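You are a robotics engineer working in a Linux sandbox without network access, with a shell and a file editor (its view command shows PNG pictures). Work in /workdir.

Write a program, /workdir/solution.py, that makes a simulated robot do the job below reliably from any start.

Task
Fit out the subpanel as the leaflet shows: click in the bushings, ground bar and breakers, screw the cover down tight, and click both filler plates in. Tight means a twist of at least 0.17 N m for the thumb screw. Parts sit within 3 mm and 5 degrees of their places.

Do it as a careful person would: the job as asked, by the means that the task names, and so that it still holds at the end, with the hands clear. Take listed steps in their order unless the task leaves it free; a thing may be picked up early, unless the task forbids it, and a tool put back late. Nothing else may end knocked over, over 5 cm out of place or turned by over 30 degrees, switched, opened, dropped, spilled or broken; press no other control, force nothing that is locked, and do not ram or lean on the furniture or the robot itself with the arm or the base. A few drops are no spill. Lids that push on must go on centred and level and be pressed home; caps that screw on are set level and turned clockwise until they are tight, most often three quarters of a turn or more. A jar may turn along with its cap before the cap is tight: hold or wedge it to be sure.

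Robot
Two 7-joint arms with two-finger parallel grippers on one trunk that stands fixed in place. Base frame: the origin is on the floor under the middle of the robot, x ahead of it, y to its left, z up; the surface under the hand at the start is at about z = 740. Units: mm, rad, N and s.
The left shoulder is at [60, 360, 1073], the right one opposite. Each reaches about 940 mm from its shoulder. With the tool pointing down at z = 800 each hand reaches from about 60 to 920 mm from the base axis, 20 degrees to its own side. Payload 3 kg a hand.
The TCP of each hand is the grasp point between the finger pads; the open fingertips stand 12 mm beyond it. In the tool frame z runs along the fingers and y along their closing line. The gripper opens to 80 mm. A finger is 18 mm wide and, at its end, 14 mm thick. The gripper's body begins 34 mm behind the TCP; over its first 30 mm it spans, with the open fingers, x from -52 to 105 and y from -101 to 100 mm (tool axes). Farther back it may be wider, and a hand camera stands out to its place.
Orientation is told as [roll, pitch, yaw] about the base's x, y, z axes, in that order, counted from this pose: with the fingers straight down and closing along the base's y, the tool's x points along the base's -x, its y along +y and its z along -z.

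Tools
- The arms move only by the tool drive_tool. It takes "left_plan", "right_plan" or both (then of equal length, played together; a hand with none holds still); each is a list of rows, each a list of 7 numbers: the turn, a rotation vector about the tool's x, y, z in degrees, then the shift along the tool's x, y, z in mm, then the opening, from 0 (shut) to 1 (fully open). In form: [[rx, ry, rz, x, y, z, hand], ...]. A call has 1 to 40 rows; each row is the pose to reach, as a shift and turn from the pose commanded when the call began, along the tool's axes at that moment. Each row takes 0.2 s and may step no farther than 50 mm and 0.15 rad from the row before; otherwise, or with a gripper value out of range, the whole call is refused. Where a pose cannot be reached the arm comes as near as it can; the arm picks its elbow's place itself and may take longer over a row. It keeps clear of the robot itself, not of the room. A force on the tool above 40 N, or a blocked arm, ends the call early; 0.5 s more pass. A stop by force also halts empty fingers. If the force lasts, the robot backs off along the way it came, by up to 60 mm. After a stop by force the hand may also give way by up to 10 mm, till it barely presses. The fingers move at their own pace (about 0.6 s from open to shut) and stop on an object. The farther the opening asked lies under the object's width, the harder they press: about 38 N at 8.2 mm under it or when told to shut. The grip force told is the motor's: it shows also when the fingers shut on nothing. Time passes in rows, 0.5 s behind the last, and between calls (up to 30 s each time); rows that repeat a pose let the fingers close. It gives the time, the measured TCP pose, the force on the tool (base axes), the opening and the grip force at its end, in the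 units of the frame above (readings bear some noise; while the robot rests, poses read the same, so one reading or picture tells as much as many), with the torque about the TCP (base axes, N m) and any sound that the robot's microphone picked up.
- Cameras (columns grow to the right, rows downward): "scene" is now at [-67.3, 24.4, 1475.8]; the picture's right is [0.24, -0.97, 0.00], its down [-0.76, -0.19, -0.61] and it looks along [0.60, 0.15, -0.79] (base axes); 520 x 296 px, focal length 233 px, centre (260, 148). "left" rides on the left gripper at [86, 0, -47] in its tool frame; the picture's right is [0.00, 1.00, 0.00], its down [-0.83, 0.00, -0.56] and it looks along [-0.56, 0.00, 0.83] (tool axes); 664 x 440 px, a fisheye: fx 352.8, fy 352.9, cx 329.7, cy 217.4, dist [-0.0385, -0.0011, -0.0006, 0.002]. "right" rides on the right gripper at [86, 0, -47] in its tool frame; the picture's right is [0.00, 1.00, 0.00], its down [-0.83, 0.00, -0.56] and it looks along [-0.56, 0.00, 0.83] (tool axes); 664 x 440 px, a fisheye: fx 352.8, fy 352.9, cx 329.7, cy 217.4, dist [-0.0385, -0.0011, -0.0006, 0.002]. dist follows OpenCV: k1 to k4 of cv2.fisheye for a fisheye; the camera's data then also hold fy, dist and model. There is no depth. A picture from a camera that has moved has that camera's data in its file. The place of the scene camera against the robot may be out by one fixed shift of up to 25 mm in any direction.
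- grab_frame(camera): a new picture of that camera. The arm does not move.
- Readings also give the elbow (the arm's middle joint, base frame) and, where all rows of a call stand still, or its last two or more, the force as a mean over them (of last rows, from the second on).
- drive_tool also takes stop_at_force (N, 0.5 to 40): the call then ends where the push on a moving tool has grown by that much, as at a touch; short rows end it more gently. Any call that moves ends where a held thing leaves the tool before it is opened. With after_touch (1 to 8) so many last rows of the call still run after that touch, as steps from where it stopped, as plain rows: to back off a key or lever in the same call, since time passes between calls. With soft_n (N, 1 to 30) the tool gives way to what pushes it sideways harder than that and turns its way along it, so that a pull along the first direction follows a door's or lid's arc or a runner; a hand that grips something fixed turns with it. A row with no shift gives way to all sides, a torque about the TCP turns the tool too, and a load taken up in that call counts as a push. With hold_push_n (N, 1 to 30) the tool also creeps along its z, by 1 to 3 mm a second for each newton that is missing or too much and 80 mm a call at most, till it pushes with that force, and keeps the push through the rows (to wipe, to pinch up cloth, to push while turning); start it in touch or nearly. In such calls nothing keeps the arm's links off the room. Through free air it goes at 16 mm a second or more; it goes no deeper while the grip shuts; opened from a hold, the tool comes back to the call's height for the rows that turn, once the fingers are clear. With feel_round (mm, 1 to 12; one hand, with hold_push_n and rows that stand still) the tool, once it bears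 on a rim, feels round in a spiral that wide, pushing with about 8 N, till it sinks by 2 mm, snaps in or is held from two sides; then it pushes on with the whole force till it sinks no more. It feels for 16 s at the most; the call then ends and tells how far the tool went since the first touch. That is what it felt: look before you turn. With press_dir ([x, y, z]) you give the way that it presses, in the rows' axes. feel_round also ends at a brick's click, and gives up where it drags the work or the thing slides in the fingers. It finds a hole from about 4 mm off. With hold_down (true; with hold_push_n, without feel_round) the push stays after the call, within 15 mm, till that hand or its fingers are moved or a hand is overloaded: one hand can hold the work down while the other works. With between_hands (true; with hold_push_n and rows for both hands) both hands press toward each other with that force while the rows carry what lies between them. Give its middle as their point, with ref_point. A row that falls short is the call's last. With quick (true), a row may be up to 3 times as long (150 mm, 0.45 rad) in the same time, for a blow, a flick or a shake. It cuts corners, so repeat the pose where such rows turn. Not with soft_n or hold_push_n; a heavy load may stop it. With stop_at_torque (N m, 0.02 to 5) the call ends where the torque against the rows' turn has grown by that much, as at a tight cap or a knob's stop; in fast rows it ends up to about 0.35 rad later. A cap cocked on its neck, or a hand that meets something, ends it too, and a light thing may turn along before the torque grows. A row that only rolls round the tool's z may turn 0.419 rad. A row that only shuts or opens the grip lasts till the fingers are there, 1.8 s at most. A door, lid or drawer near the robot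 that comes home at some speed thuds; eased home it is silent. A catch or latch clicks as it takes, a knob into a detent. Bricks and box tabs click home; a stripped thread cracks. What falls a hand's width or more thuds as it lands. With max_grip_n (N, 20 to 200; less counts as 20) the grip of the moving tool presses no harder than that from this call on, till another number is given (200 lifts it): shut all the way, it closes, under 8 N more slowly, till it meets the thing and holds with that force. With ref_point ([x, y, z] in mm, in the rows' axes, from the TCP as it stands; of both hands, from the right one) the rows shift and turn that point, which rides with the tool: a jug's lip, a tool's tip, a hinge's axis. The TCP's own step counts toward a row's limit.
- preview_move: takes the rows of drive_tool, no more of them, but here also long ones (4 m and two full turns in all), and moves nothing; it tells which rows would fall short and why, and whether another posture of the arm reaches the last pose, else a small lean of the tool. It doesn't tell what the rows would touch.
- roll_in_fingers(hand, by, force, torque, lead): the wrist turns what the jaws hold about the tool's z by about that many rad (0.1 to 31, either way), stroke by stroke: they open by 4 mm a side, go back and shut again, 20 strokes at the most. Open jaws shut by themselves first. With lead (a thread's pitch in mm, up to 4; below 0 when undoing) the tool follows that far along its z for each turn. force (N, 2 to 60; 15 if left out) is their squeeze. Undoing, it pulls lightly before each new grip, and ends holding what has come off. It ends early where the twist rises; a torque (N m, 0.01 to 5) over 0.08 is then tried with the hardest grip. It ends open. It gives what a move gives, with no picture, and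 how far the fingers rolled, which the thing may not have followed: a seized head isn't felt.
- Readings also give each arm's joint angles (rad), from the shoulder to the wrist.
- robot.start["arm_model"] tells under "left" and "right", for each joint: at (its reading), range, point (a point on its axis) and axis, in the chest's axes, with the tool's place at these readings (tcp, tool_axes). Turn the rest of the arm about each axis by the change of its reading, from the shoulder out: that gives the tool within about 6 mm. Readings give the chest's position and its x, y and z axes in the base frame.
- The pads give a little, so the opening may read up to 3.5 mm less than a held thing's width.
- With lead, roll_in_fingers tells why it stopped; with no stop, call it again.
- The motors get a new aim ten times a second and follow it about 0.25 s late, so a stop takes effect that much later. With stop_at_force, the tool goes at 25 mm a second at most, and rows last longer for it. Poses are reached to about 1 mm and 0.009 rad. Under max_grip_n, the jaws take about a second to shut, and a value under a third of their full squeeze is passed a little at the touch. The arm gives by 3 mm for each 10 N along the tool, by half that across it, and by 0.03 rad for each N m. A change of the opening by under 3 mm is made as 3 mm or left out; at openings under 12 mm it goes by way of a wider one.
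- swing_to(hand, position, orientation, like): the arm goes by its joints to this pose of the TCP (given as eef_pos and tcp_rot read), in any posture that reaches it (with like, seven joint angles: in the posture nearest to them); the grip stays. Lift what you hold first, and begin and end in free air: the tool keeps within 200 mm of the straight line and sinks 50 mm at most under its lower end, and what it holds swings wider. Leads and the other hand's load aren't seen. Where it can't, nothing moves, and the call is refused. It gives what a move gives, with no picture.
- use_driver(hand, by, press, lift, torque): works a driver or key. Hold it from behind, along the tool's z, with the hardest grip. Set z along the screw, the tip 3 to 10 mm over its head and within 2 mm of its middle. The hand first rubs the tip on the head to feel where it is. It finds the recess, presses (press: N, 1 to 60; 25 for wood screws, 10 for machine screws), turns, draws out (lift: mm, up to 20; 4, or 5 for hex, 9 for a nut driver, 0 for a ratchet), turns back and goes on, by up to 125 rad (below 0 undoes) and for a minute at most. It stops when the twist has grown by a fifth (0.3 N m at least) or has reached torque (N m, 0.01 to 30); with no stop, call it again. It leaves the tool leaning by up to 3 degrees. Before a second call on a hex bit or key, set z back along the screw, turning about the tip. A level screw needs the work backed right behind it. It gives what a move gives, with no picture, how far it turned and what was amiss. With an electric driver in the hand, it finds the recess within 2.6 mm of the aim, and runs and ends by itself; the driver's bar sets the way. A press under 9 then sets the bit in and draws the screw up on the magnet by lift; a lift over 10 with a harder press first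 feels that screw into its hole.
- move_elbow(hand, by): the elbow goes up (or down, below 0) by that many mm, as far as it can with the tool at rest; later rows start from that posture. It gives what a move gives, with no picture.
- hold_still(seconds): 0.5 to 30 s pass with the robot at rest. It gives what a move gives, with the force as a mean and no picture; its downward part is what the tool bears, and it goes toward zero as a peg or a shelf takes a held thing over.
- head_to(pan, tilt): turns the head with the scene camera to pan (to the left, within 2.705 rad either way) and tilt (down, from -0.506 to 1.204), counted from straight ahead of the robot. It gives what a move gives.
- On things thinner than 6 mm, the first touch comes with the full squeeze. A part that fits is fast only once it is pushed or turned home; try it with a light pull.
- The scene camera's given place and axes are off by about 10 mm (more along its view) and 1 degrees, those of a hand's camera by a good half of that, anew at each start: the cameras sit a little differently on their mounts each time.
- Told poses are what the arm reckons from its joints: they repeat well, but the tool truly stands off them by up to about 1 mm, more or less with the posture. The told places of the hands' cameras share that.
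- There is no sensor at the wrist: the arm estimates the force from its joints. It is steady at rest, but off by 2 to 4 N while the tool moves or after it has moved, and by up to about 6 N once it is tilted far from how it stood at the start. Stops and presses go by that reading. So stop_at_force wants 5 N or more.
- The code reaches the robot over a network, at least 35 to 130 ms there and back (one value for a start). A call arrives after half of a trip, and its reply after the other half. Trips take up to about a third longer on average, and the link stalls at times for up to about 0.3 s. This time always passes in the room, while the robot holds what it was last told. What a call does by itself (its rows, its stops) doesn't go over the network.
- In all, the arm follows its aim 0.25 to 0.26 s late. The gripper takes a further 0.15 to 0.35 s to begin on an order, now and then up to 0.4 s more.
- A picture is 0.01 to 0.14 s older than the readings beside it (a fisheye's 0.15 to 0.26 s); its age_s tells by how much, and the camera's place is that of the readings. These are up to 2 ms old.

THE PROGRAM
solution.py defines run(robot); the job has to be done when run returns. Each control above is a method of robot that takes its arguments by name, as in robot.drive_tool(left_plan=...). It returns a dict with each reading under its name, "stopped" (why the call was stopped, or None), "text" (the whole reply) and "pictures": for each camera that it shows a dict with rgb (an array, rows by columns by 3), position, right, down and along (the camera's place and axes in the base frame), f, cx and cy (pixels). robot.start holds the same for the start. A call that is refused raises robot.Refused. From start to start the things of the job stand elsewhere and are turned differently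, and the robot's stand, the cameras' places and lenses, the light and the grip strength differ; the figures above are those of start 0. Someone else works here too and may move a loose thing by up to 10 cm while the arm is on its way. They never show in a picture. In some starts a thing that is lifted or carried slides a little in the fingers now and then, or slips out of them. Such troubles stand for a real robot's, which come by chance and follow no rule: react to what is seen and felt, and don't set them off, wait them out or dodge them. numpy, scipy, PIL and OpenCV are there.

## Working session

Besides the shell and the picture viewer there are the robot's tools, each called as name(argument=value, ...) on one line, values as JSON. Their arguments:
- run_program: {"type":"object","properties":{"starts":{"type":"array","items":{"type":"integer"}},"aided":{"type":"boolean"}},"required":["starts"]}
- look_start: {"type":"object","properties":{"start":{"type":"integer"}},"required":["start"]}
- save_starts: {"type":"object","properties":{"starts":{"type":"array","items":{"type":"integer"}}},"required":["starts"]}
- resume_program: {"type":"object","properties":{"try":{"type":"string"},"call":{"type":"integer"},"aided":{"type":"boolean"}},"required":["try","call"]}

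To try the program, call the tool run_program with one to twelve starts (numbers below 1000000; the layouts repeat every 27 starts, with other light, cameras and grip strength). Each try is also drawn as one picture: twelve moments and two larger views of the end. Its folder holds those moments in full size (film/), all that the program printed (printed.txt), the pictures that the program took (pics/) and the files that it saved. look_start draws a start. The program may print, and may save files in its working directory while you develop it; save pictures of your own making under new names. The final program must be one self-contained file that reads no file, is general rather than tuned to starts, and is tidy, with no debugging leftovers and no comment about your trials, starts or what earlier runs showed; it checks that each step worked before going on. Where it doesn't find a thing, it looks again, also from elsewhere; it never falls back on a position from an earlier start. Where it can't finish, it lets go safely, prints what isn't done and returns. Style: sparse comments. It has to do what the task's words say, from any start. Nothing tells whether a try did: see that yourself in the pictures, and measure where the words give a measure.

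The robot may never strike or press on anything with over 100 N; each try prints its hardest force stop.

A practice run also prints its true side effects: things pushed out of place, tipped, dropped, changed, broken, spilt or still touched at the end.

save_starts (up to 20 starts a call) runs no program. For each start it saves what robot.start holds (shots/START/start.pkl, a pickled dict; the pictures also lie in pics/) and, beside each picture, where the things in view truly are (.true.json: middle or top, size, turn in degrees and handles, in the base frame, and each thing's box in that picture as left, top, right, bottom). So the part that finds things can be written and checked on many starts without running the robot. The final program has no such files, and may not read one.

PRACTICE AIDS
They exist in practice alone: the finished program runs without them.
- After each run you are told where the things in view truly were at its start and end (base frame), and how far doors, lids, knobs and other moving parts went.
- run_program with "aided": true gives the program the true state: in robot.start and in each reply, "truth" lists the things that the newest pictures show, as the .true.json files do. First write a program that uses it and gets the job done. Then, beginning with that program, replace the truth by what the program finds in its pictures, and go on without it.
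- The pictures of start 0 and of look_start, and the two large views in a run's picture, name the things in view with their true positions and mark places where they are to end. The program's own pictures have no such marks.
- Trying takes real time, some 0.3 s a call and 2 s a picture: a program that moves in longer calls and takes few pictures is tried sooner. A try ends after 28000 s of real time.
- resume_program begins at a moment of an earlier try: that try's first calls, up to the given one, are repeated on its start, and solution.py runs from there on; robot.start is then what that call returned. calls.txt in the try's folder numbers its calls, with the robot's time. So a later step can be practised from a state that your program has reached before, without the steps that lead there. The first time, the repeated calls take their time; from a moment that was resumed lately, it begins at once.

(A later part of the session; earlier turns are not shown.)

```bash
cd /workdir && cat src/d_arm.py src/e_scene.py
```

```text
# ---------------------------------------------------------------- arms

class Lost(Trouble):
    """What a hand held has slipped out of it."""

    def __init__(self, arm):
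        super().__init__(f"the {arm.thing.name} slipped out of the {arm.side} hand")
        self.arm = arm


class Arm:
    """One arm with its latest readings. Moves are reckoned from the measured pose."""

    def __init__(self, robot, side):
        self.robot, self.side, self.sign = robot, side, 1 if side == "left" else -1
        chest = pose(np.array(robot.start["chest axes"]).T, robot.start["chest position"])
        self.kinematics = Kinematics(robot.start["arm_model"][side], chest)
        self.mount, self.offset, self.opening = np.zeros(6), np.zeros(3), 80.0
        self.thing, self.hold, self.width = None, None, 0.0
        self.clicked, self.pops = False, 0
        self.read(robot.start)

    def read(self, reply):
        def value(name):
            return np.array(reply[f"{self.side}_{name}"], float)
        self.T = pose(Rotation.from_euler("xyz", value("tcp_rot")).as_matrix() @ DOWN, value("eef_pos"))
        self.q, self.gap, self.force = value("joint angles"), float(value("finger_gap")), value("wrist_force")
        self.stopped, self.text = reply.get("stopped"), reply.get("text", "")
        sounds = " ".join(line for line in self.text.splitlines() if "heard" in line)
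        self.clicked |= "snap" in sounds or "click" in sounds
        self.pops += sounds.count("pop")
        if self.thing and self.opening == 0 and (not self.holds(self.width) or "left the tool" in self.text):
            raise Lost(self)

    def holds(self, width):
        return max(0.5 * width, width - 5) < self.gap < width + 2.5

    def take_stock(self):
        """After a slip: lets the fingers finish closing, and keeps whatever still hangs in them."""
        thing, self.thing = self.thing, None
        self.read(self.robot.hold_still(seconds=1.0))
        if self.gap > 2:
            self.thing, self.width = thing, self.gap

    def send(self, rows, **options):
        """Plays poses given in the tool's present frame."""
        plan = [[*(rotvec(T) / DEG).tolist(), *T[:3, 3].tolist(), float(np.clip(self.opening / 80, 0, 1))] for T in rows]
        self.read(self.robot.drive_tool(**{f"{self.side}_plan": plan}, **options))

    def step(self, move, stride=40.0, **options):
        """A straight move given in the tool's frame; False if something stopped it."""
        vector = np.r_[rotvec(move), move[:3, 3]]
        count = int(np.ceil(max(np.linalg.norm(vector[3:]) / stride, np.linalg.norm(vector[:3]) / 0.12, 1)))
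        self.send([twist(vector * (k + 1) / min(count, 40)) for k in range(min(count, 40))], **options)
        return not self.stopped

    def go(self, goal, stride=40.0, **options):
        return self.step(inv(self.T) @ goal, stride, **options)

    def rise(self, height, stride=40.0, **options):
        return self.go(raised(self.T, height), stride, **options)

    def settle(self, goal):
        for _ in range(3):
            self.go(goal, 25)
            if np.all(np.array(apart(self.T, goal)) < (0.45, 0.005)):
                break

    def lower(self, goal):
        """Goes to a pose with care; False if it met something on the way."""
        for _ in range(2):
            if self.go(goal, 10, stop_at_force=8) or apart(self.T, goal)[0] < 2.5:
                return apart(self.T, goal)[0] < 4
        return False

    def feel(self, depth, force=7):
        """Goes down till it touches, and stays there with a light push. Returns whether it touched."""
        if self.rise(-depth, 1.5, stop_at_force=force):
            return False
        self.rise(-2.5)
        return True

    def feel_round(self, radius):
        self.send([np.eye(4)] * 2, hold_push_n=10, feel_round=radius, press_dir=(-self.T[2, :3]).tolist())

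    def set_fingers(self, opening, **options):
        self.opening = opening
        self.send([np.eye(4)], **options)

    def swing(self, goal, q):
        angles = Rotation.from_matrix(goal[:3, :3] @ DOWN).as_euler("xyz")
        self.read(self.robot.swing_to(hand=self.side, position=goal[:3, 3].tolist(), orientation=angles.tolist(),
                                      like=np.asarray(q).tolist()))

    def look(self):
        self.read(self.robot.hold_still(seconds=0.5))
        picture = self.robot.grab_frame(camera=self.side)["pictures"][self.side]
        picture = dict(picture, position=np.array(picture["position"]) - self.offset)
        return View(picture, self.T, self.gap, self.mount)

    def calibrate(self, views):
        self.offset = np.mean([view.told[:3, 3] - (view.tool @ CAMERA)[:3, 3] for view in views], axis=0)
        for view in views:
            view.told[:3, 3] -= self.offset
            view.mount(np.zeros(6))
        self.mount = calibrate(views, Grid((200, -750), (1000, 850), 1.5))[0]


# ---------------------------------------------------------------- the scene

class Relief:
    """Heights above the table, over a grid."""

    def __init__(self, grid, heights=None):
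        self.grid = grid
        self.heights = np.zeros(grid.shape, np.float32) if heights is None else heights.astype(np.float32)

    def add(self, solids, T):
        for solid in solids:
            corners = (apply(T, solid.corners)[:, :2] - self.grid.low) / self.grid.cell
            low = np.clip(np.floor(corners.min(0)).astype(int), 0, self.grid.shape)
            high = np.clip(np.ceil(corners.max(0)).astype(int) + 1, 0, self.grid.shape)
            window = np.s_[low[0]:high[0], low[1]:high[1]]
            xy = np.moveaxis(np.mgrid[window], 0, -1) * self.grid.cell + self.grid.low
            enter, leave = solid.span(apply(inv(T), np.insert(xy, 2, TABLE_Z, axis=2)), T[2, :3])
            self.heights[window] = np.maximum(self.heights[window], np.where(enter < leave, leave, 0))
        return self

    def with_things(self, things):
        for thing in things:
            self.add([s for s in thing.shape.solids if s.look != "hole"], thing.T)
        return self

    def on(self, grid):
        rows, columns = (np.rint(np.arange(n) * grid.cell / self.grid.cell).astype(int).clip(0, m - 1)
                         for n, m in zip(grid.shape, self.grid.shape))
        return Relief(grid, self.heights[np.ix_(rows, columns)])

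    def widened(self, margin, rise=0.7):
        n = 2 * int(np.ceil(margin / self.grid.cell)) + 1
        disc = np.hypot(*(np.indices((n, n)) - n // 2)) <= n / 2
        heights = np.where(self.heights > 0, self.heights + rise * margin, 0).astype(np.float32)
        return Relief(self.grid, cv2.dilate(heights, disc.astype(np.uint8)))

    def clearance(self, points):
        """How far the lowest of each set of points stands above the relief."""
        return (points[..., 2] - TABLE_Z - self.grid.read(self.heights, points)).min(-1)


FINE, TABLE, COARSE = (Grid((190, -760), (1100, 860), cell) for cell in (1, 2, 4))
HOLDER = slab(101, 18, (0, 20))


def find_holder(views):
    """The wooden screw holder, which differs from the table only in being lighter."""
    grid = Grid(TABLE.low, (1000, 640), 4)
    _, light = votes(views, grid.points(TABLE_Z + 20),
                     lambda view: (view.valid, view.looks["table"] & (view.image.sum(2) > 420)))
    cells = Grid((-120, -120), (120, 120), grid.cell).points(10)
    best, found = 0.45, None
    for yaw in np.arange(0, 180, 3) * DEG:
        depth = HOLDER.depth(apply(turn(Z, -yaw), cells))
        inside, rim = depth < 0, (depth > 3) & (depth < 14)
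        scores = cv2.filter2D(light.astype(np.float32), -1, np.float32(inside / inside.sum() - rim / rim.sum()))
        if scores.max() > best:
            best = scores.max()
            found = shift(*grid.place(*np.unravel_index(scores.argmax(), scores.shape)), TABLE_Z) @ turn(Z, yaw)
    return found


class Scene:
    """What stands where: the box, the loose things, those already fitted, and other obstacles."""

    def __init__(self):
        self.box, self.loose, self.fitted = None, [], []
        self.fixed = Relief(TABLE, np.clip(2 * (TABLE.points(0)[..., 0] - 790), 75, 280))
        self.open = np.ones(TABLE.shape, bool)

    @property
    def things(self):
        return [self.box] * bool(self.box) + self.fitted + self.loose

    def find_large(self, views):
        """Finds the box and the cover, and takes whatever else hides much of the table as an obstacle."""
        grid = Grid((230, -560), (950, 850), 5)
        found = detect(views, grid, [BOX, COVER], [], np.ones(grid.shape, bool))
        box, cover = (max((t for t in found if t.shape is shape), key=lambda t: t.share, default=None)
                      for shape in (BOX, COVER))
        if not box or not cover:
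            return False
        self.box, self.loose = box, [cover]
        taken = taken_by([cover], views)
        box.T = max((box.T, box.T @ turn(Z, np.pi)), key=lambda T: fit(BOX, T, views_of(taken, box), reaches=(2,))[1])
        polish(box, views, [cover])
        _, bare, dark = votes(views, TABLE.points(TABLE_Z),
                              lambda view: (view.valid, view.looks["table"], view.looks["dark"]))
        hidden = (bare < 0.3) & (Relief(TABLE).with_things(self.things).heights == 0)
        large = cv2.morphologyEx(np.pad(hidden, 20, mode="edge").astype(np.uint8), cv2.MORPH_OPEN, np.ones((55, 55)))
        large = large[20:-20, 20:-20] > 0
        large |= grow(large, 14) & grow(grow(hidden & (dark < 0.5), -3), 3)
        self.open = ~grow(large, 3) & (np.hypot(*(np.abs(TABLE.points(0)[..., :2]) - (60, 360)).T).T < 930)
        # The leaflet leans back from its front edge; other things at the back are no taller than a carton.
        front = cv2.morphologyEx(large.astype(np.uint8), cv2.MORPH_OPEN, np.ones((1, 150))) > 0
        behind = np.cumsum(large, axis=0) * TABLE.cell
        sloping = (front & (behind < 50)).any(0)
        self.fixed = Relief(TABLE, large * np.clip(2 * behind + 12, np.where(sloping, 0, 95), np.where(sloping, 280, 110)))
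        holder = find_holder(views)
        if holder is not None:
            self.fixed.add([HOLDER], holder)
        return True

    def confirm(self, thing, views):
        """Fits a thing to new views. Returns whether they bear it out, or None if they hardly show it."""
        seen_in = views_of(taken_by([t for t in self.things if t is not thing], views), thing)
        if not seen_in:
            return None
        T, share = fit(thing.shape, thing.T, seen_in, reaches=(6, 4, 2.5, 1.5))
        _, new, bare = agreement(thing.shape, T, seen_in)
        if share < 0.45 or new < 0.45 or bare > 0.13:
            return False
        thing.T, thing.share = T, max(share, 0.51)
        inspect(thing, seen_in)
        return True

    def find_parts(self, views, centre=None, radius=170):
        """Checks the loose things and looks for those that lack, everywhere or round a place."""
        low, high = np.array((210, -700)), np.array((1010, 700))
        if centre is not None:
            low, high = np.maximum(low, centre[:2] - radius), np.minimum(high, centre[:2] + radius)
        for thing in list(self.loose):
            if np.all((low < thing.middle[:2]) & (thing.middle[:2] < high)):
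                if thing.share <= 0.5 or self.confirm(thing, views) is False:
                    self.loose.remove(thing)
        lacking = self.lacking()
        if COVER.name in lacking:
            grid = Grid(low - 100, high + 150, 5)
            self.loose += detect(views, grid, [COVER], self.things, np.ones(grid.shape, bool))[:1]
        if lacking:
            grid = Grid(low, high, 2)
            self.loose += detect(views, grid, PARTS, self.things, TABLE.read(self.open, grid.points(0)))
        if not self.lacking():
            self.loose = [t for t in self.loose if t.share > 0.5]

    def lacking(self):
        """The names of the parts that are neither fitted nor found."""
        have = collections.Counter(t.name for t in self.things if t.share > 0.5)
        return list((NEEDED - have).elements())

    def doubtful(self, views):
        """Places that want a closer look: poor fits, and table that no view has shown and no thing explains."""
        _, bare = votes(views, TABLE.points(TABLE_Z + 6), lambda view: (view.valid, view.looks["table"]))
        sure = [t for t in self.things if t.share > 0.5]
        explained = Relief(TABLE).with_things(sure).widened(2).heights > 0
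        hidden = grow(grow((bare < 0.25) & grow(self.open, -8) & ~explained, -2), 2)
        hidden[:25], hidden[-50:], hidden[:, :60], hidden[:, -90:] = False, False, False, False
        labels, count = ndimage.label(hidden)
        blobs = sorted((TABLE.points(TABLE_Z)[labels == k + 1] for k in range(count)), key=len, reverse=True)
        return [t.middle for t in self.loose if t.share <= 0.5] + [b.mean(0) for b in blobs if len(b) > 25]


BREAKERS = [("orange", WIDE, (0, 1)), ("green", WIDE, (2, 3)), ("red", NARROW, (4,)), ("yellow", NARROW, (5,)),
            ("blue", NARROW, (6,)), ("red", NARROW, (7,)), ("yellow", NARROW, (8,)), ("blue", NARROW, (9,))]
NEEDED = collections.Counter([f"{colour} {shape.name}" for colour, shape, _ in BREAKERS]
                             + [BUSHING.name, SCREW.name] * 4 + [BAR.name, COVER.name] + [FILLER.name] * 2)
```

```bash
cd /workdir && sed -n 1,360p src/f_plan.py
```

```text
# ---------------------------------------------------------------- grasps and seats

HOVER = 125.0
PLAY = 9.0
HAND_POINTS = np.vstack([solid.skin(9 if solid is not HAND[-1] else 16) for solid in HAND])
HAND_CORNERS = np.vstack([solid.corners for solid in HAND[:3]])
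BALL_POINTS = unit([p for p in itertools.product((-1, 0, 1), (-1, 0, 1), (-1, 0)) if any(p)])


@functools.lru_cache(None)
def finger_points(gap):
    return np.vstack([solid.skin(4.5) for solid in finger_solids(gap)])


def from_above(tips, x=0.0, y=0.0, flip=0):
    """The tool pointing down on a part and closing along its y, with the fingertips at that height."""
    return shift(x, y, tips + 12) @ turn(Z, flip * np.pi) @ pose(DOWN)


# The grasps that leave room for the fingers at each part's seat, with the width that they hold.
FITTING = {
    NARROW: [(from_above(41.7, 2, flip=flip), 42) for flip in (0, 1)],
    WIDE: [(from_above(41.7, flip=flip), 42) for flip in (0, 1)],
    BUSHING: [(from_above(18), 27.4)],
    BAR: [(from_above(8, x), 10) for x in (0, -8, 8)],
    SCREW: [(from_above(19.5), 24)],
    FILLER: [(from_above(8.3, 2.5, flip=flip), 24) for flip in (0, 1)],
    COVER: [(from_above(21.3, y=-44, flip=flip), 14) for flip in (0, 1)],
}
# The grasps by which a second hand may take a part over.
TAKING = {**FITTING, COVER: [], SCREW: [(from_above(17), 24)], BUSHING: [(from_above(12), 27.4)],
          BAR: [(from_above(4, x), 10) for x in (-15, 15, -30, 30, -42, 42)]}


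@functools.lru_cache(None)
def grasps(shape):
    """Tool poses in the shape's frame, with their widths, their costs, and a number shared by similar ones."""
    pad = np.array(list(itertools.product(np.arange(-8, 9, 2), [0], np.arange(-5, 12, 2))), np.float32)
    offsets = np.array([shift(-x, 0, -z) for x in (-6, -3, 0, 3, 6) for z in (-1, 2, 4, 6, 8, 10, 12.5)])
    rows = [(T, width, 0.1 * k, -1 - k) for k, (T, width) in enumerate(FITTING[shape])]
    ways = itertools.product(shape.pinches, (0,) if shape.round else (0, np.pi), np.arange(0, 360, 7.5) * DEG)
    for kind, ((centre, line, width), flip, angle) in enumerate(ways):
        across = np.roll(line, 1)
        poses = pose(np.c_[np.cross(line, across), line, across], centre) @ turn(Z, flip) @ turn(Y, angle) @ offsets
        touch = np.array([shape.depth(apply(poses, pad + side * (width / 2 - 0.5) * Y)) < 0 for side in (1, -1)])
        for T, sides in zip(poses, touch.transpose(1, 0, 2)):
            if sides.sum(1).min() >= 6 and sides.sum() >= 20:
                contact = np.vstack([pad[side] for side in sides]).mean(0)
                lever = (apply(inv(T), shape.middle) - contact) * (1, 0, 1)
                cost = 40 / sides.sum() + 0.02 * np.linalg.norm(lever) + 0.03 * np.linalg.norm(contact - 3 * Z)
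                rows.append((T, width, cost, kind))
    return [np.array(column) for column in zip(*rows)]


@dataclasses.dataclass(eq=False)
class Seat:
    name: str           # of the part that goes there
    shape: Shape
    place: str
    home: np.ndarray    # the part's pose there, in the box's frame
    ways: list = (np.eye(4),)   # poses in which it may be brought in, from home
    thing: Thing = None
    done: bool = False


def seats():
    """The leaflet's steps, as groups of seats that may be filled in any order."""
    spins = [turn(Z, a * DEG) for a in (90, -90, 80, -80, 100, -100)]
    bushings = [Seat(BUSHING.name, BUSHING, f"hole {k + 1}", shift(x, y, 4.5), spins) for k, (x, y) in enumerate(KNOCKOUTS)]
    bar = Seat(BAR.name, BAR, "its clips", shift(0, -75, 11), list(shift(0, -1, 0) @ turn(X, -12 * DEG) @ BAR.alike))
    breakers = [Seat(f"{colour} {shape.name}", shape, f"slot {slots[0] + 1}", shift(SLOTS[list(slots)].mean(), 0, 26))
                for colour, shape, slots in BREAKERS]
    cover = Seat(COVER.name, COVER, "the box", shift(0, 0, 61))
    screws = [Seat(SCREW.name, SCREW, f"corner {k + 1}", shift(x, y, 58), list(shift(0, 0, 4) @ SCREW.alike))
              for k, (x, y) in enumerate(CORNERS)]
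    fillers = [Seat(FILLER.name, FILLER, f"slot {k + 1}", shift(SLOTS[k], 0, 65.5)) for k in (10, 11)]
    return [bushings, *([seat] for seat in (bar, *breakers, cover)), screws, *([seat] for seat in fillers)]


# ---------------------------------------------------------------- planning

@dataclasses.dataclass(eq=False)
class Stop:
    """A tool pose for an arm, with the pose and posture from which it is approached, and the thing in hand."""
    arm: object
    T: np.ndarray
    before: np.ndarray
    q: np.ndarray
    cost: float
    hold: np.ndarray = None     # the thing's pose in the tool's frame
    width: float = 0.0
    opening: float = 0.0        # of the fingers, when clear of the thing
    seat: Seat = None
    end: np.ndarray = None      # of a push


def awkwardness(poses):
    return 1.2 * np.arccos((-poses[..., 2, 2]).clip(-1, 1)) ** 2


def in_chunks(order, size, most):
    return [order[k:k + size] for k in range(0, min(len(order), most), size)]


def hands_apart(A, gap_a, B, gap_b):
    """How much two hands have to spare beyond a safe distance."""
    spare = np.inf
    for (T, gap), (U, other_gap) in (((A, gap_a), (B, gap_b)), ((B, gap_b), (A, gap_a))):
        fingers, body = (apply(inv(U) @ T, points) for points in (finger_points(gap), HAND_POINTS))
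        for points, solids, safe in ((fingers, finger_solids(other_gap), 2.5), (fingers, HAND, 6), (body, HAND, 8)):
            spare = min(spare, min(solid.depth(points).min() for solid in solids) - safe)
    return spare


def arms_apart(arm, q, other, other_q):
    """The gap between two arms, for postures of the first."""
    def balls(kinematics, postures):
        centres, radii = kinematics.balls(postures)
        hand = apply(kinematics.forward(postures)[0], [(0, -65, -70), (0, 65, -70), (85, 0, -65), (0, 0, -15)])
        return np.concatenate([centres, hand], axis=1), np.r_[radii, 55, 55, 30, 35]
    (a, ra), (b, rb) = balls(arm.kinematics, q), balls(other.kinematics, np.atleast_2d(other_q))
    gaps = np.linalg.norm(a[:, :, None] - b[:, None], axis=3) - ra[:, None] - rb
    return gaps[:, :-4].min((1, 2)), gaps.min((1, 2))


def flat(points):
    """Places on the table as complex numbers."""
    return points[..., 0] + 1j * points[..., 1]


def planar(places, spins):
    T = np.tile(np.eye(4), (len(places), 1, 1))
    T[:, :2, :2] = np.moveaxis([[spins.real, -spins.imag], [spins.imag, spins.real]], 2, 0)
    T[:, :2, 3] = np.c_[places.real, places.imag]
    return T


class Field:
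    """How far each cell of a grid lies outside a region, and which way leads out."""

    def __init__(self, grid, mask):
        self.grid = grid
        self.distance = (ndimage.distance_transform_edt(~mask) - ndimage.distance_transform_edt(mask)) * grid.cell
        self.normal = flat(unit(np.dstack(np.gradient(ndimage.gaussian_filter(self.distance, 1.0)))))

    def deepest(self, places):
        """For each row of places: the least distance, the way out from there, and its column."""
        points = np.stack([places.real, places.imag], axis=-1)
        distances = self.grid.read(self.distance, points)
        k = np.arange(len(places)), distances.argmin(1)
        return distances[k], self.grid.read(self.normal, points[k]), k


class Slide:
    """How a thing slides on the table when fingertips push it slowly, also along a wall."""

    def __init__(self, own, height, walls, centre):
        self.own, self.walls, self.centre = Field(own.grid, own.heights > height), walls, centre
        self.outline = flat(own.grid.points(0)[(own.heights > 0) & ~grow(own.heights > 0, -1)])[::3] - centre

    def follow(self, tips, ways, friction, support):
        """Yields the thing's places and turns, and whether it is not jammed, for each 8 mm of the strokes."""
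        place, spin = np.full(len(ways), self.centre), np.ones(len(ways), complex)
        inertia = (support * np.abs(self.outline).max()) ** 2

        def give(lever, normal, depth, drag):
            force = normal * (1 + 1j * drag)
            torque = (lever.conj() * force).imag / inertia
            amount = np.clip(depth, 0, 4) / np.maximum(((force + 1j * lever * torque) * normal.conj()).real, 0.5)
            return place + amount * force, spin * np.exp(1j * amount * torque)

        for length in itertools.count(2, 2):
            points = tips + length * ways[:, None]
            for _ in range(2):
                distance, normal, k = self.own.deepest((points - place[:, None]) / spin[:, None] + self.centre)
                lever, normal = points[k] - place, -normal * spin
                stick = (ways - 1j * lever * (lever.conj() * ways).imag / (inertia + np.abs(lever) ** 2)) * normal.conj()
                place, spin = give(lever, normal, -distance, np.clip(stick.imag / np.maximum(stick.real, 1e-6), -friction, friction))
                levers = spin[:, None] * self.outline
                gap, normal, k = self.walls.deepest(place[:, None] + levers)
                place, spin = give(levers[k], normal, -gap, 0)
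            if length % 8 == 0:
                yield place, spin, np.minimum(distance, gap) > -2.5


class Planner:
    """Finds grasps, places and ways for one thing among all the others."""

    def __init__(self, scene, arms, thing=None, without=(), banned=(), margin=1.0):
        self.scene, self.arms, self.thing, self.banned, self.margin = scene, arms, thing, banned, margin
        self.others = [t for t in scene.things if t is not thing and t not in without]
        self.wide = scene.fixed.on(COARSE).with_things(self.others).widened(22)
        self.random = np.random.default_rng(len(banned))

    def reliefs(self):
        relief = self.scene.fixed.on(FINE).with_things(self.others)
        return relief.widened(2 * self.margin), relief.widened(4 * self.margin), relief.widened(9)

    def crowding(self, poses, opening, own=None):
        """A cost for each tool pose that grows as the hand nears other things; infinite where it would touch."""
        tight, safe, roomy = self.reliefs
        cost, left = np.full(len(poses), np.inf), np.arange(len(poses))
        fingers = finger_points(round(opening))
        checks = [(safe, HAND_CORNERS, 3), (tight, fingers[::7], 1.8), (safe, HAND_POINTS[::9], 3),
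                  (tight, fingers, 1.8), (safe, HAND_POINTS, 3)]
        if own:
            checks[2:2] = [(own, finger_points(max(0, round(opening - 4))), 0.2), (own, fingers, 0.2), (own, HAND_POINTS, 3)]
        for relief, points, least in checks:
            left = left[relief.clearance(apply(poses[left], points)) > least * self.margin]
        cost[left] = (np.clip(3 - roomy.clearance(apply(poses[left], fingers[::2])), 0, 4) * 0.1
                      + np.clip(12 - roomy.clearance(apply(poses[left], HAND_POINTS[::2])), 0, 12) * 0.06)
        return cost

    def arm_room(self, arm, q):
        centres, radii = arm.kinematics.balls(q)
        room = self.wide.clearance((centres[:, :, None] + radii[:, None, None] * BALL_POINTS).reshape(len(q), -1, 3))
        from_base = np.linalg.norm((centres[:, 3:] - arm.kinematics.points[0])[..., :2], axis=2).min(1) - 170
        from_other = np.linalg.norm((centres - arm.kinematics.points[0] * (1, -1, 1))[..., :2], axis=2) - radii - 170
        return np.min([room, from_base, from_other.min(1), centres[:, 3:, 0].min(1) - 110], axis=0)

    def reach(self, arm, poses, before=None):
        """Postures from which these tool poses are approached, and their costs; infinite if there is none."""
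        before = raised(poses, HOVER) if before is None else before
        kinematics, cost = arm.kinematics, np.full(len(poses), np.inf)
        q, ok = kinematics.solve(poses)
        for side, T in self.banned:
            if side == arm.side and len(poses):
                ok &= (np.linalg.norm((poses - T)[:, :3, 3], axis=1) > 25) | (np.linalg.norm(rotvec(inv(T) @ poses), axis=1) > 0.3)
        if ok.any():
            low = q[ok]
            q[ok], fine = kinematics.refine(before[ok], low)
            spare = np.minimum(*(np.minimum(p - kinematics.low, kinematics.high - p).min(1) for p in (low, q[ok])))
            fine &= (self.arm_room(arm, low) > 5) & (np.abs(q[ok] - low).max(1) < 0.9)
            cost[ok] = np.where(fine, 3 * np.clip(0.45 - spare, 0, 1) + np.abs(low[:, 2]) * 0.3
                                + 2 * np.clip(0.3 - np.abs(np.sin(low[:, 5])), 0, 1) + 3 * np.clip(low[:, 3] - 2.6, 0, 1), np.inf)
        return q, cost

    def hazards(self):
        """How bad each place of the table is for a thing to fall on."""
        box = Relief(TABLE).with_things([self.scene.box]).heights > 5
        cluttered = Relief(TABLE).with_things(self.others).heights > 0
        return 0.08 + np.max([1.0 * grow(box, 22), 0.6 * grow(~self.scene.open, 25), 0.2 * grow(cluttered, 12)], axis=0)

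    def way(self, arm, goal):
        """A clear way from the arm's posture to another, as the postures to swing through, or None.
        A load is carried over bare table where that can be done."""
        kinematics, other = arm.kinematics, next(a for a in self.arms if a is not arm)
        points = [HAND_CORNERS, HAND_POINTS[::8], finger_points(round(arm.gap))[::12]]
        points = np.vstack(points + ([apply(arm.hold, arm.thing.shape.skin)] if arm.thing else []))

        def room(q):
            return np.min([self.wide.clearance(apply(kinematics.forward(q)[0], points)), self.arm_room(arm, q),
                           arms_apart(arm, q, other, other.q)[1] - 10], axis=0)

        def moved(q, way):
            return kinematics.refine(shift(way) @ kinematics.forward(q[None])[0], q[None], 12)[0][0]

        def lifted(q, height):
            return moved(q, (-0.3 * height * (kinematics.forward(q[None])[0][0, 0, 3] > 650), 0, height))

        def postures(vias):
            return np.vstack([np.linspace(a, b, int(np.abs(b - a).max() / 0.04) + 4)
                              for a, b in itertools.pairwise([arm.q, *vias, goal])])

        def risk(vias):
            return TABLE.read(self.hazards, kinematics.forward(postures(vias))[0][:, :3, 3]).sum()

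        def split(a, b):
            p = kinematics.forward(np.linspace(a, b, 13))[0][:, :3, 3]
            bent = np.linalg.norm(p - np.linspace(p[0], p[-1], 13), axis=1).max()
            if bent < 110 and p[:, 2].min() > min(p[0, 2], p[-1, 2]) - 25:
                return [b]
            return split(a, (a + b) / 2) + split((a + b) / 2, b)

        least = min(15, room(np.array([arm.q, goal])).min() - 4)
        middle = (arm.q + goal) / 2
        options = itertools.chain(
            [[]], ([lifted(middle, h)] for h in (50, 120)),
            ([lifted(arm.q, h), lifted(goal, h)] for h in (60, 130, 220)),
            ([lifted(arm.q, 100), lifted(middle + self.random.normal(0, 0.3, 7), 150), lifted(goal, 100)] for _ in range(40)))
        if arm.thing and arm.thing.shape is not COVER and risk([]) > 6:
            detours = [[moved(arm.q + (goal - arm.q) * k / count, self.random.normal((0, 0, 15), (130, 130, 10)))
                        for k in range(1, count)] for count in (2, 3) * 40]
            options = itertools.chain(sorted([[], *detours], key=risk)[:30], options)
        for vias in options:
            if room(postures(vias)).min() > least:
                return [q for a, b in itertools.pairwise([arm.q, *vias, goal]) for q in split(a, b)]

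    def viewpoint(self, arm, eye, target):
        """A tool pose and posture that put the arm's camera at the eye and turn it to the target."""
        along = unit(target - eye)
        right = unit(np.cross(along, Y))
        camera = pose(np.c_[right, np.cross(along, right), along], eye)
        poses = np.array([camera @ turn(Z, roll * DEG) @ turn(X, nod * DEG) @ inv(CAMERA)
                          for roll in range(0, 360, 30) for nod in (0, 12)])
        q, cost = self.reach(arm, poses, poses)
        cost += 0.2 * np.abs(q - arm.q).sum(1) + 0.5 * awkwardness(poses)
        cost[self.wide.clearance(apply(poses, np.vstack([HAND_POINTS, finger_points(80)]))) < 25] = np.inf
        if np.isfinite(cost.min()):
            return poses[cost.argmin()], q[cost.argmin()]

    def grips(self, T, fitting=False):
        """The tool poses that come at the thing from above, and their numbers among its grasps and turns."""
        shape = self.thing.shape
        local, _, _, kinds = grasps(shape)
        turns, index = np.divmod(np.arange(shape.symmetry * len(local)), len(local))
        poses = T @ shape.alike[turns] @ local[index]
        good = (poses[:, 2, 2] < -0.15) & (np.abs(poses[:, 2, 1]) < (0.45 if not shape.round or abs(T[2, 2]) > 0.9 else 0.1))
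        good &= (kinds[index] < 0) | (not fitting or shape is SCREW)
        return poses[good], index[good], turns[good]

    def own_relief(self, T):
        shape, middle = self.thing.shape, apply(T, self.thing.shape.middle)
        own = Relief(Grid(middle - shape.radius - 10, middle + shape.radius + 10, 0.5)).with_things([Thing(shape, T)])
        return own.widened(1.5, 0)

    def picks(self, T, fitting=False):
        """Ways to take the thing up from a pose, the best first."""
        local, widths, costs, kinds = grasps(self.thing.shape)
        poses, index, turns = self.grips(T, fitting)
        cost, own = costs[index] + awkwardness(poses), self.own_relief(T)
        near = np.array([arm.kinematics.may_reach(poses) for arm in self.arms])
        cost[~near.any(0)] = np.inf
        for width in np.unique(widths):
            some = np.flatnonzero(np.isfinite(cost) & (widths[index] == width))
            cost[some] += self.crowding(poses[some], width + PLAY, own)
        picks = []
        for arm, within in zip(self.arms, near):
            order = np.argsort(cost)[:np.isfinite(cost).sum()]
            order = order[within[order]][:4000]
            groups = kinds[index[order]] * 100 + turns[order]
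            rank = np.array([np.sum(groups[:k] == group) for k, group in enumerate(groups)], int)
            for chosen in (order[rank == 0][:300], order[rank > 0][::-1][:300]):
                postures, strain = self.reach(arm, poses[chosen])
                strain += 0.001 * np.clip(-arm.sign * T[1, 3], 0, None)
                picks += [Stop(arm, poses[k], raised(poses[k], HOVER), q, cost[k] + extra, inv(local[index[k]]),
                               widths[index[k]], widths[index[k]] + PLAY)
                          for k, q, extra in zip(chosen, postures, strain) if np.isfinite(extra)]
                if np.isfinite(strain).sum() > 5:
                    break
        return sorted(picks, key=lambda pick: pick.cost)

    def to_seat(self, arm, hold, width, seats):
        """The best way to bring the held thing into one of the seats, if its hold allows that."""
        shape = self.thing.shape
        if shape is not SCREW:
            spin = shape.alike if shape.round else [np.eye(4)]
            errors = [inv(T) @ S @ inv(hold) for T, w in FITTING[shape] for S in spin if abs(w - width) < 1]
            if not any(np.linalg.norm(rotvec(E)) < 0.09 and np.all(np.abs(E[:3, 3]) < (4, 3, 2.2)) for E in errors):
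                return None
        options = [(seat, self.scene.box.T @ seat.home @ T @ inv(hold)) for seat in seats for T in seat.ways]
        poses = np.array([T for _, T in options])
        postures, cost = self.reach(arm, poses)
        cost += np.array([0.02 * k for seat in seats for k in range(len(seat.ways))]) * (shape is not SCREW)
        if shape is SCREW:
            cost += self.crowding(poses, width + PLAY) + 2 * awkwardness(poses)
```

```bash
cd /workdir && sed -n 361,700p src/f_plan.py
```

```text
        k = cost.argmin()
        if np.isfinite(cost[k]):
            return Stop(arm, poses[k], raised(poses[k], HOVER), postures[k], cost[k], hold, width, width + PLAY,
                        options[k][0])

    def direct(self, T, seats):
        """A pick from this pose that goes straight into a seat."""
        best, known = None, {}
        for pick in self.picks(T, fitting=True):
            key = (pick.arm, pick.hold.round(1).tobytes())
            if best and pick.cost > best.cost or key not in known and len(known) > 30:
                break
            if key not in known:
                known[key] = self.to_seat(pick.arm, pick.hold, pick.width, seats)
            if known[key] and (not best or pick.cost + known[key].cost < best.cost):
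                best = dataclasses.replace(pick, cost=pick.cost + known[key].cost)
        return best

    def rests_for(self, hold, width, upright):
        """The ways of resting in which a hand with this hold can set the thing down, each with a cost."""
        shape, found = self.thing.shape, []
        for k, rest in enumerate(shape.rests[:1] if upright else shape.rests):
            for T in rest @ (shape.alike if shape.symmetry > 1 and abs(rest[2, 2]) < 0.9 else shape.alike[:1]):
                T = shape.settled(T, 0)
                tool = T @ inv(hold)
                if abs(tool[2, 1]) < 0.2 and tool[2, 2] < -0.1:
                    body, tips = (apply(tool, points)[:, 2].min() for points in (HAND_CORNERS, finger_points(round(width))))
                    if body > 4 and tips > -0.5:
                        unsteady = k == 0 and shape is SCREW or k > 2
                        found.append((awkwardness(tool) + 4 / body + (k > 0) + 3 * unsteady, raised(T, max(0, 2 - tips))))
        return sorted(found, key=lambda rest: rest[0])

    def spots(self):
        """Free places on the table, with a cost that favours room and nearness to both arms."""
        taken = (self.reliefs[0].on(TABLE).heights > 0) | ~self.scene.open
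        taken[:15] = True
        places = Grid((250, -560), (700, 620), 30).points(TABLE_Z).reshape(-1, 3)
        room = TABLE.read(ndimage.distance_transform_edt(~taken) * TABLE.cell, places) - self.thing.shape.radius
        cost = np.linalg.norm(places[:, :2] - (390, self.scene.box.T[1, 3] / 2), axis=1) / 250 + np.clip(70 - room, 0, 70) / 30
        return places[room > 12], cost[room > 12]

    def to_table(self, arm, hold, width, upright=False, wanted=None, away=None):
        """A way to set the held thing down, in a pose that is wanted, or away from a place."""
        places, costs = self.spots
        if away is not None:
            distance = np.linalg.norm(places[:, :2] - away[:2], axis=1)
            costs = 0.5 * costs + 10 * (distance < 190) + (np.abs(places[:, 1] - self.scene.box.T[1, 3] / 2) < 150)
        yaws = np.array([turn(Z, a * DEG) for a in range(0, 360, 15)])
        for _, rest in self.rests_for(hold, width, upright)[:2]:
            k, j = np.divmod(np.arange(len(places) * len(yaws)), len(yaws))
            poses = (yaws @ rest @ inv(hold))[j]
            poses[:, :3, 3] += places[k]
            cost, tries = costs[k] + self.random.random(len(k)) * 0.4, 0
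            for some in in_chunks(np.argsort(cost), 250, 3000):
                total = cost[some] + self.crowding(raised(poses[some], 0.8), width + PLAY + 6) * 2
                some, total = some[np.isfinite(total)], total[np.isfinite(total)]
                postures, strain = self.reach(arm, poses[some])
                for n in np.argsort(total + strain)[:min(np.isfinite(strain).sum(), 6)]:
                    T, tries = poses[some[n]], tries + 1
                    if not wanted or wanted(T @ hold):
                        return Stop(arm, T, raised(T, HOVER), postures[n], total[n] + strain[n], hold, width, width + PLAY + 3)
                if tries > 15:
                    break

    def nearest_place(self, arm):
        """A way to set the held thing down as it hangs, as near as there is room."""
        load = apply(arm.hold, self.thing.shape.skin)
        lowest = min(apply(arm.T, points)[:, 2].min() - spare
                     for points, spare in ((load, 0), (finger_points(round(arm.gap)), 2.5), (HAND_CORNERS, 6)))
        ways = Grid((-400, -500), (400, 500), 20).points(TABLE_Z - lowest).reshape(-1, 3)
        closed, opening = Relief(TABLE, 99 * grow(~self.scene.open, 10)), min(arm.gap + PLAY + 6, 80)
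        for some in in_chunks(np.argsort(np.linalg.norm(ways, axis=1)), 60, len(ways)):
            poses = np.array([shift(way) @ arm.T for way in ways[some]])
            under = apply(poses, load) * (1, 1, 0) + TABLE_Z * Z
            poses = poses[(self.reliefs[2].clearance(under) > -1) & (closed.clearance(under) > -1) & (under[..., 0].min(1) > 230)]
            poses = poses[np.isfinite(self.crowding(poses, opening))]
            for T, q, cost in zip(poses, *self.reach(arm, poses)):
                if np.isfinite(cost):
                    beneath = np.linalg.norm((T - arm.T)[:2, 3]) < 1
                    return Stop(arm, T, arm.T if beneath else raised(T, HOVER), q, cost, arm.hold, arm.width, opening)

    def above(self, poses, rolling=False):
        """The best arm and way of bringing a tool to one of these poses, or None."""
        stops = [Stop(arm, T, raised(T, HOVER), q, cost + 0.3 * np.abs(q - arm.q).sum() + rolling * abs(q[6] + 0.8))
                 for arm in self.arms for T, q, cost in zip(poses, *self.reach(arm, poses)) if np.isfinite(cost)]
        return min(stops, key=lambda stop: stop.cost, default=None)

    def takes(self, hold, width):
        """Grasps by which the other hand can take the thing over, each with a cost."""
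        shape, giver, found = self.thing.shape, inv(hold), []
        for (T, w), S in itertools.product(TAKING[shape], shape.alike[::max(1, shape.symmetry // 12)]):
            if (S @ T)[:3, 2] @ giver[:3, 2] > 0.35:
                continue
            spare = np.inf
            for back, opened in ((0, False), (0, True), (12, True), (30, True), (60, True)):
                off, more = shift(0, 0, -back), opened * (PLAY + 3)
                spare = min(spare, hands_apart(giver, round(width), S @ T @ off, round(w + more)))
                if spare > 0 and opened:
                    spare = min(spare, hands_apart(giver @ off, round(width + more), S @ T, round(w)))
                if spare <= 0:
                    break
            if spare > 0:
                found.append((2 / (1 + spare) + 0.02 * abs(T[0, 3]), S @ T, w))
        return sorted(found, key=lambda take: take[0])

    def to_hand(self, arm, hold, width):
        """Where both hands meet to pass the thing over: the giver's stop and the taker's."""
        other = next(a for a in self.arms if a is not arm)
        for _, take, taken_width in self.takes(hold, width)[:4]:
            poses = np.tile(np.eye(4), (6000, 1, 1))
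            poses[:, :3, :3] = Rotation.random(len(poses), rng=self.random).as_matrix()
            poses = poses @ shift(-self.thing.shape.middle)
            poses[:, :3, 3] += self.random.uniform((380, -100, 930), (520, 100, 1000), (len(poses), 3))
            tools = poses @ inv(hold), poses @ take
            cost = -sum(T[:, :3, 2] @ unit((0.25, -0.7 * a.sign, -0.65)) for T, a in zip(tools, (arm, other)))
            for some in in_chunks(np.argsort(cost), 150, 900):
                back = [T[some] @ shift(0, 0, -110) for T in tools]
                (q, strain), (other_q, other_strain) = (
                    self.reach(a, T[some], B) for a, T, B in zip((arm, other), tools, back))
                total = cost[some] + strain + other_strain
                for n in np.argsort(total)[:np.isfinite(total).sum()]:
                    give, grab = (T[some[n]] for T in tools)
                    there = [a.kinematics.refine(T[None], p[n:n + 1])[0] for a, T, p in ((arm, give, q), (other, grab, other_q))]
                    room = min(self.wide.clearance(apply(T, HAND_POINTS)) for T in (give, grab))
                    if room > 50 and min(arms_apart(arm, there[0], other, there[1])[0],
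                                         arms_apart(other, there[1], arm, there[0])[0]) > 10:
                        return (Stop(arm, give, back[0][n], there[0][0], total[n], hold, width, width + PLAY + 3),
                                Stop(other, grab, back[1][n], other_q[n], total[n], inv(take), taken_width,
                                     taken_width + PLAY + 3))

    def turning(self, picks):
        """The picks after which the thing can be stood upright, the best first."""
        rated = [(pick.cost + rests[0][0], k) for k, pick in enumerate(picks[:400] if self.thing.shape is not SCREW else ())
                 for rests in [self.rests_for(pick.hold, pick.width, True)] if rests]
        return [picks[k] for _, k in sorted(rated)]

    def passing(self, picks):
        """The picks after which the other hand can take the thing over, the best first."""
        if self.thing.shape in (NARROW, WIDE) and abs(self.thing.T[2, 1]) < 0.7 and self.thing.T[2, 2] > -0.7:
            return []
        rated = []
        for k, pick in enumerate(picks[:60]):
            rated += [(pick.cost + take[0], k) for take in self.takes(pick.hold, pick.width)[:1]]
            if len(rated) >= 8:
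                break
        return [picks[k] for _, k in sorted(rated)]

    def onward(self, arm, hold, width, seats, passed=False):
        """What to do next with the held thing, as one stop or as the two stops of a pass."""
        def promising(T):
            picks = self.picks(T)
            return (any(pick.T[2, 2] > -0.95 for pick in self.turning(picks)[:3]) or self.passing(picks)
                    or self.direct(T, seats))

        pick = Stop(arm, None, None, None, 0, hold, width)
        return (self.to_seat(arm, hold, width, seats)
                or self.turning([pick]) and self.to_table(arm, hold, width, True, lambda T: self.direct(T, seats))
                or not passed and self.passing([pick]) and self.to_hand(arm, hold, width)
                or self.to_table(arm, hold, width, wanted=promising) or self.to_table(arm, hold, width))

    def first_pick(self, seats):
        """The pick that takes the thing farthest on its way into a seat, or None."""
        picks = self.picks(self.thing.T)
        for pick in self.turning(picks)[:4]:
            if self.to_table(pick.arm, pick.hold, pick.width, True, lambda T: self.direct(T, seats)):
                return pick
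        for pick in self.passing(picks)[:3]:
            if self.to_hand(pick.arm, pick.hold, pick.width):
                return pick
        return self.moving(picks)

    def moving(self, picks):
        """The best of the picks for just putting the thing elsewhere."""
        rated = [(pick.cost + rests[0][0], k) for k, pick in enumerate(picks[:100])
                 for rests in [self.rests_for(pick.hold, pick.width, False)] if rests]
        return next((picks[k] for _, k in sorted(rated)[:5] if self.to_table(picks[k].arm, picks[k].hold, picks[k].width)), None)

    # ------------------------------------------------------------ pushing

    def handy_places(self):
        """A sample of the places and turns near the thing's own from which a hand could take it."""
        thing, count = self.thing, 60000
        poses, index, _ = self.grips(thing.T)
        widths, own = grasps(thing.shape)[1][index], self.own_relief(thing.T)
        fine = [k for k in self.random.permutation(len(poses))[:1500] if own.clearance(apply(poses[k], HAND_CORNERS)) > 5
                and own.clearance(apply(poses[k], finger_points(round(widths[k] + PLAY)))) > 0.2]
        k = self.random.choice(fine, count) if fine else np.zeros(0, int)
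        places = flat(thing.middle) + self.random.uniform(-170, 170, (len(k), 2)) @ (1, 1j)
        spins = np.exp(2j * np.pi * self.random.random(len(k)))
        moves = planar(places, spins) @ shift(*-thing.middle[:2], 0)
        poses = moves @ poses[k]
        good = self.reliefs[1].clearance(apply(moves @ thing.T, thing.shape.corners[::3]) * (1, 1, 0) + TABLE_Z * Z) > -1
        good &= np.any([arm.kinematics.may_reach(poses) for arm in self.arms], axis=0)
        for width in np.unique(widths):
            some = np.flatnonzero(good & (widths[k] == width))
            good[some] = np.isfinite(self.crowding(poses[some], width + PLAY))
        good = np.flatnonzero(good)
        good = good[np.argsort(np.abs(places[good] - flat(thing.middle)))][:1500]
        good = good[np.any([np.isfinite(self.reach(arm, poses[good])[1]) for arm in self.arms], axis=0)]
        return places[good], spins[good]

    def strokes(self, own, gap, height, count=400):
        """Random tool poses that have a fingertip right beside a relief, with the ways to push it from there."""
        field, tips = Field(own.grid, own.heights > height), finger_points(gap)[finger_points(gap)[:, 2] > 11]
        beside = self.random.choice(own.grid.points(0)[(field.distance > 3) & (field.distance < 26)], 15000)
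        angles = self.random.normal(0, (10, 20, 360), (len(beside), 3))
        drawn, kept = np.c_[beside[:, :2], angles], np.zeros((0, 5))

        def poses_of(rows):
            poses = np.tile(np.eye(4), (len(rows), 1, 1))
            poses[:, :3, :3] = Rotation.from_euler("xyz", rows[:, 2:], degrees=True).as_matrix() @ DOWN
            points = apply(poses, tips)
            poses[:, :3, 3] = np.insert(rows[:, :2], 2, TABLE_Z + height, axis=1) - points[range(len(rows)), points[..., 2].argmin(1)]
            return poses, *field.deepest(flat(apply(poses, tips)))[:2]

        for _ in range(3):
            poses, distance, _ = poses_of(drawn)
            good = (distance > 2.5) & (distance < 9) & np.any([arm.kinematics.may_reach(poses) for arm in self.arms], axis=0)
            good[good] = np.isfinite(self.crowding(poses[good], gap, own))
            kept = np.vstack([kept, drawn[good]])
            if not 0 < len(kept) < count:
                break
            drawn = self.random.choice(kept, 4000) + self.random.normal(0, (8, 8, 4, 5, 8), (4000, 5))
        if not len(kept):
            return np.zeros((0, 4, 4)), np.zeros(0)
        poses, _, normal = poses_of(self.random.choice(kept, count))
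        return poses, -normal * np.exp(1j * self.random.uniform(-1.2, 1.2, count))

    def best_stroke(self, options):
        """The first of the strokes, each a cost, two tool poses and an opening, that an arm can make."""
        for some in in_chunks(sorted(options, key=lambda option: option[0]), 150, 1500):
            costs, starts, ends, gaps = (np.array(column) for column in zip(*some))
            found = []
            for arm in self.arms:
                q, strain = self.reach(arm, starts)
                there, fine = arm.kinematics.refine(ends, q)
                total = np.where(fine & (self.arm_room(arm, there) > 5), costs + strain, np.inf)
                k = total.argmin()
                found.append(Stop(arm, starts[k], raised(starts[k], HOVER), q[k], total[k], opening=gaps[k], end=ends[k]))
            best = min(found, key=lambda stop: stop.cost)
            if np.isfinite(best.cost):
                return best

    def push(self):
        """A stroke of the fingertips that brings the thing nearer to where a hand can take it, or None."""
        thing, centre = self.thing, flat(self.thing.middle)
        places, spins = self.handy_places()
        if len(places) < 12:
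            return None

        def where(place, spin):
            spin = 0.8 * thing.shape.radius * spin ** thing.shape.symmetry / thing.shape.symmetry * (not thing.shape.round)
            return np.stack([place.real, place.imag, spin.real, spin.imag], axis=-1)

        handy = KDTree(where(places, spins))
        now = handy.query(where(centre, np.complex128(1)), 10)[0].mean()
        own = Relief(Grid(thing.middle - thing.shape.radius - 30, thing.middle + thing.shape.radius + 30, 1)).with_things([thing])
        walls = Field(FINE, self.scene.fixed.on(FINE).with_things([self.scene.box]).heights > 0)
        rest = Field(FINE, Relief(FINE).with_things([t for t in self.others if t in self.scene.loose]).heights > 0)
        options = []
        for gap, height in itertools.product((0, 24, 80), (3, 10.5) if thing.shape is not SCREW else (3,)):
            if height > own.heights.max() - 5:
                continue
            slide = Slide(own, height, walls, centre)
            least = min(2, rest.deepest(slide.outline[None] + centre)[0][0] - 1)
            poses, ways = self.strokes(own, gap, height)
            tips = apply(poses, finger_points(gap)[finger_points(gap)[:, 2] > -12])
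            tips = np.where(tips[..., 2] < TABLE_Z + own.heights.max(), flat(tips), 0)
            going = np.ones(len(poses), bool)
            models = [slide.follow(tips, ways, *model) for model in ((0.15, 0.6), (0.8, 1.0))]
            for length, outcomes in zip(range(8, 97, 8), zip(*models)):
                ends = planar(ways * length, np.ones(len(ways))) @ poses
                going[going] = np.isfinite(self.crowding(ends[going], gap))
                for place, spin, free in outcomes:
                    going &= free & (rest.deepest(place[:, None] + spin[:, None] * slide.outline)[0] > least)
                cost = np.max([handy.query(where(place, spin), 10)[0].mean(1) for place, spin, _ in outcomes], axis=0)
                options += [(cost[k] / 3 + 0.005 * length + awkwardness(poses[k]), poses[k], ends[k], gap)
                            for k in np.flatnonzero(going & (cost < now - 3))]
        return self.best_stroke(options)

    def blockers(self, works):
        """The loose things that have to go before something works with the thing."""
        def works_without(things):
            return works(Planner(self.scene, self.arms, self.thing, things, self.banned, self.margin))

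        def distance(other):
            return other.depth(apply(self.thing.T, self.thing.shape.corners)).min()

        near = sorted((t for t in self.scene.loose if t is not self.thing and distance(t) < 130), key=distance)
        if not near or not works_without(near):
            return []
        for other in near[::-1]:
            if len(near) > 1 and works_without([t for t in near if t is not other]):
                near.remove(other)
        return near


def choose(scene, arms, seats, banned=(), margin=1.0):
    """The thing to handle next for these seats, its pick or push, and the thing it is to make room for, if any."""
    planners = [Planner(scene, arms, t, (), banned, margin) for t in scene.loose if t.name == seats[0].name]
    direct = [(pick, p.thing) for p in planners for pick in [p.direct(p.thing.T, seats)] if pick]
    if direct:
        pick, thing = min(direct, key=lambda option: option[0].cost)
        return thing, pick, None
    for planner in planners:
        pick = planner.first_pick(seats)
        if pick:
            return planner.thing, pick, None
    queue, seen = [(p, p.thing) for p in planners], [p.thing for p in planners]
    for planner, goal in queue:
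        for works in (lambda p: p.picks(p.thing.T), Planner.push):
            push = works is Planner.push and planner.push()
            if push:
                return planner.thing, push, None
            for thing in planner.blockers(works) if len(seen) < 12 else ():
                if thing not in seen:
                    other = Planner(scene, arms, thing, (), banned, margin)
                    pick = other.moving(other.picks(thing.T))
                    if pick:
                        return thing, pick, goal
                    queue.append((other, goal))
                    seen.append(thing)
```

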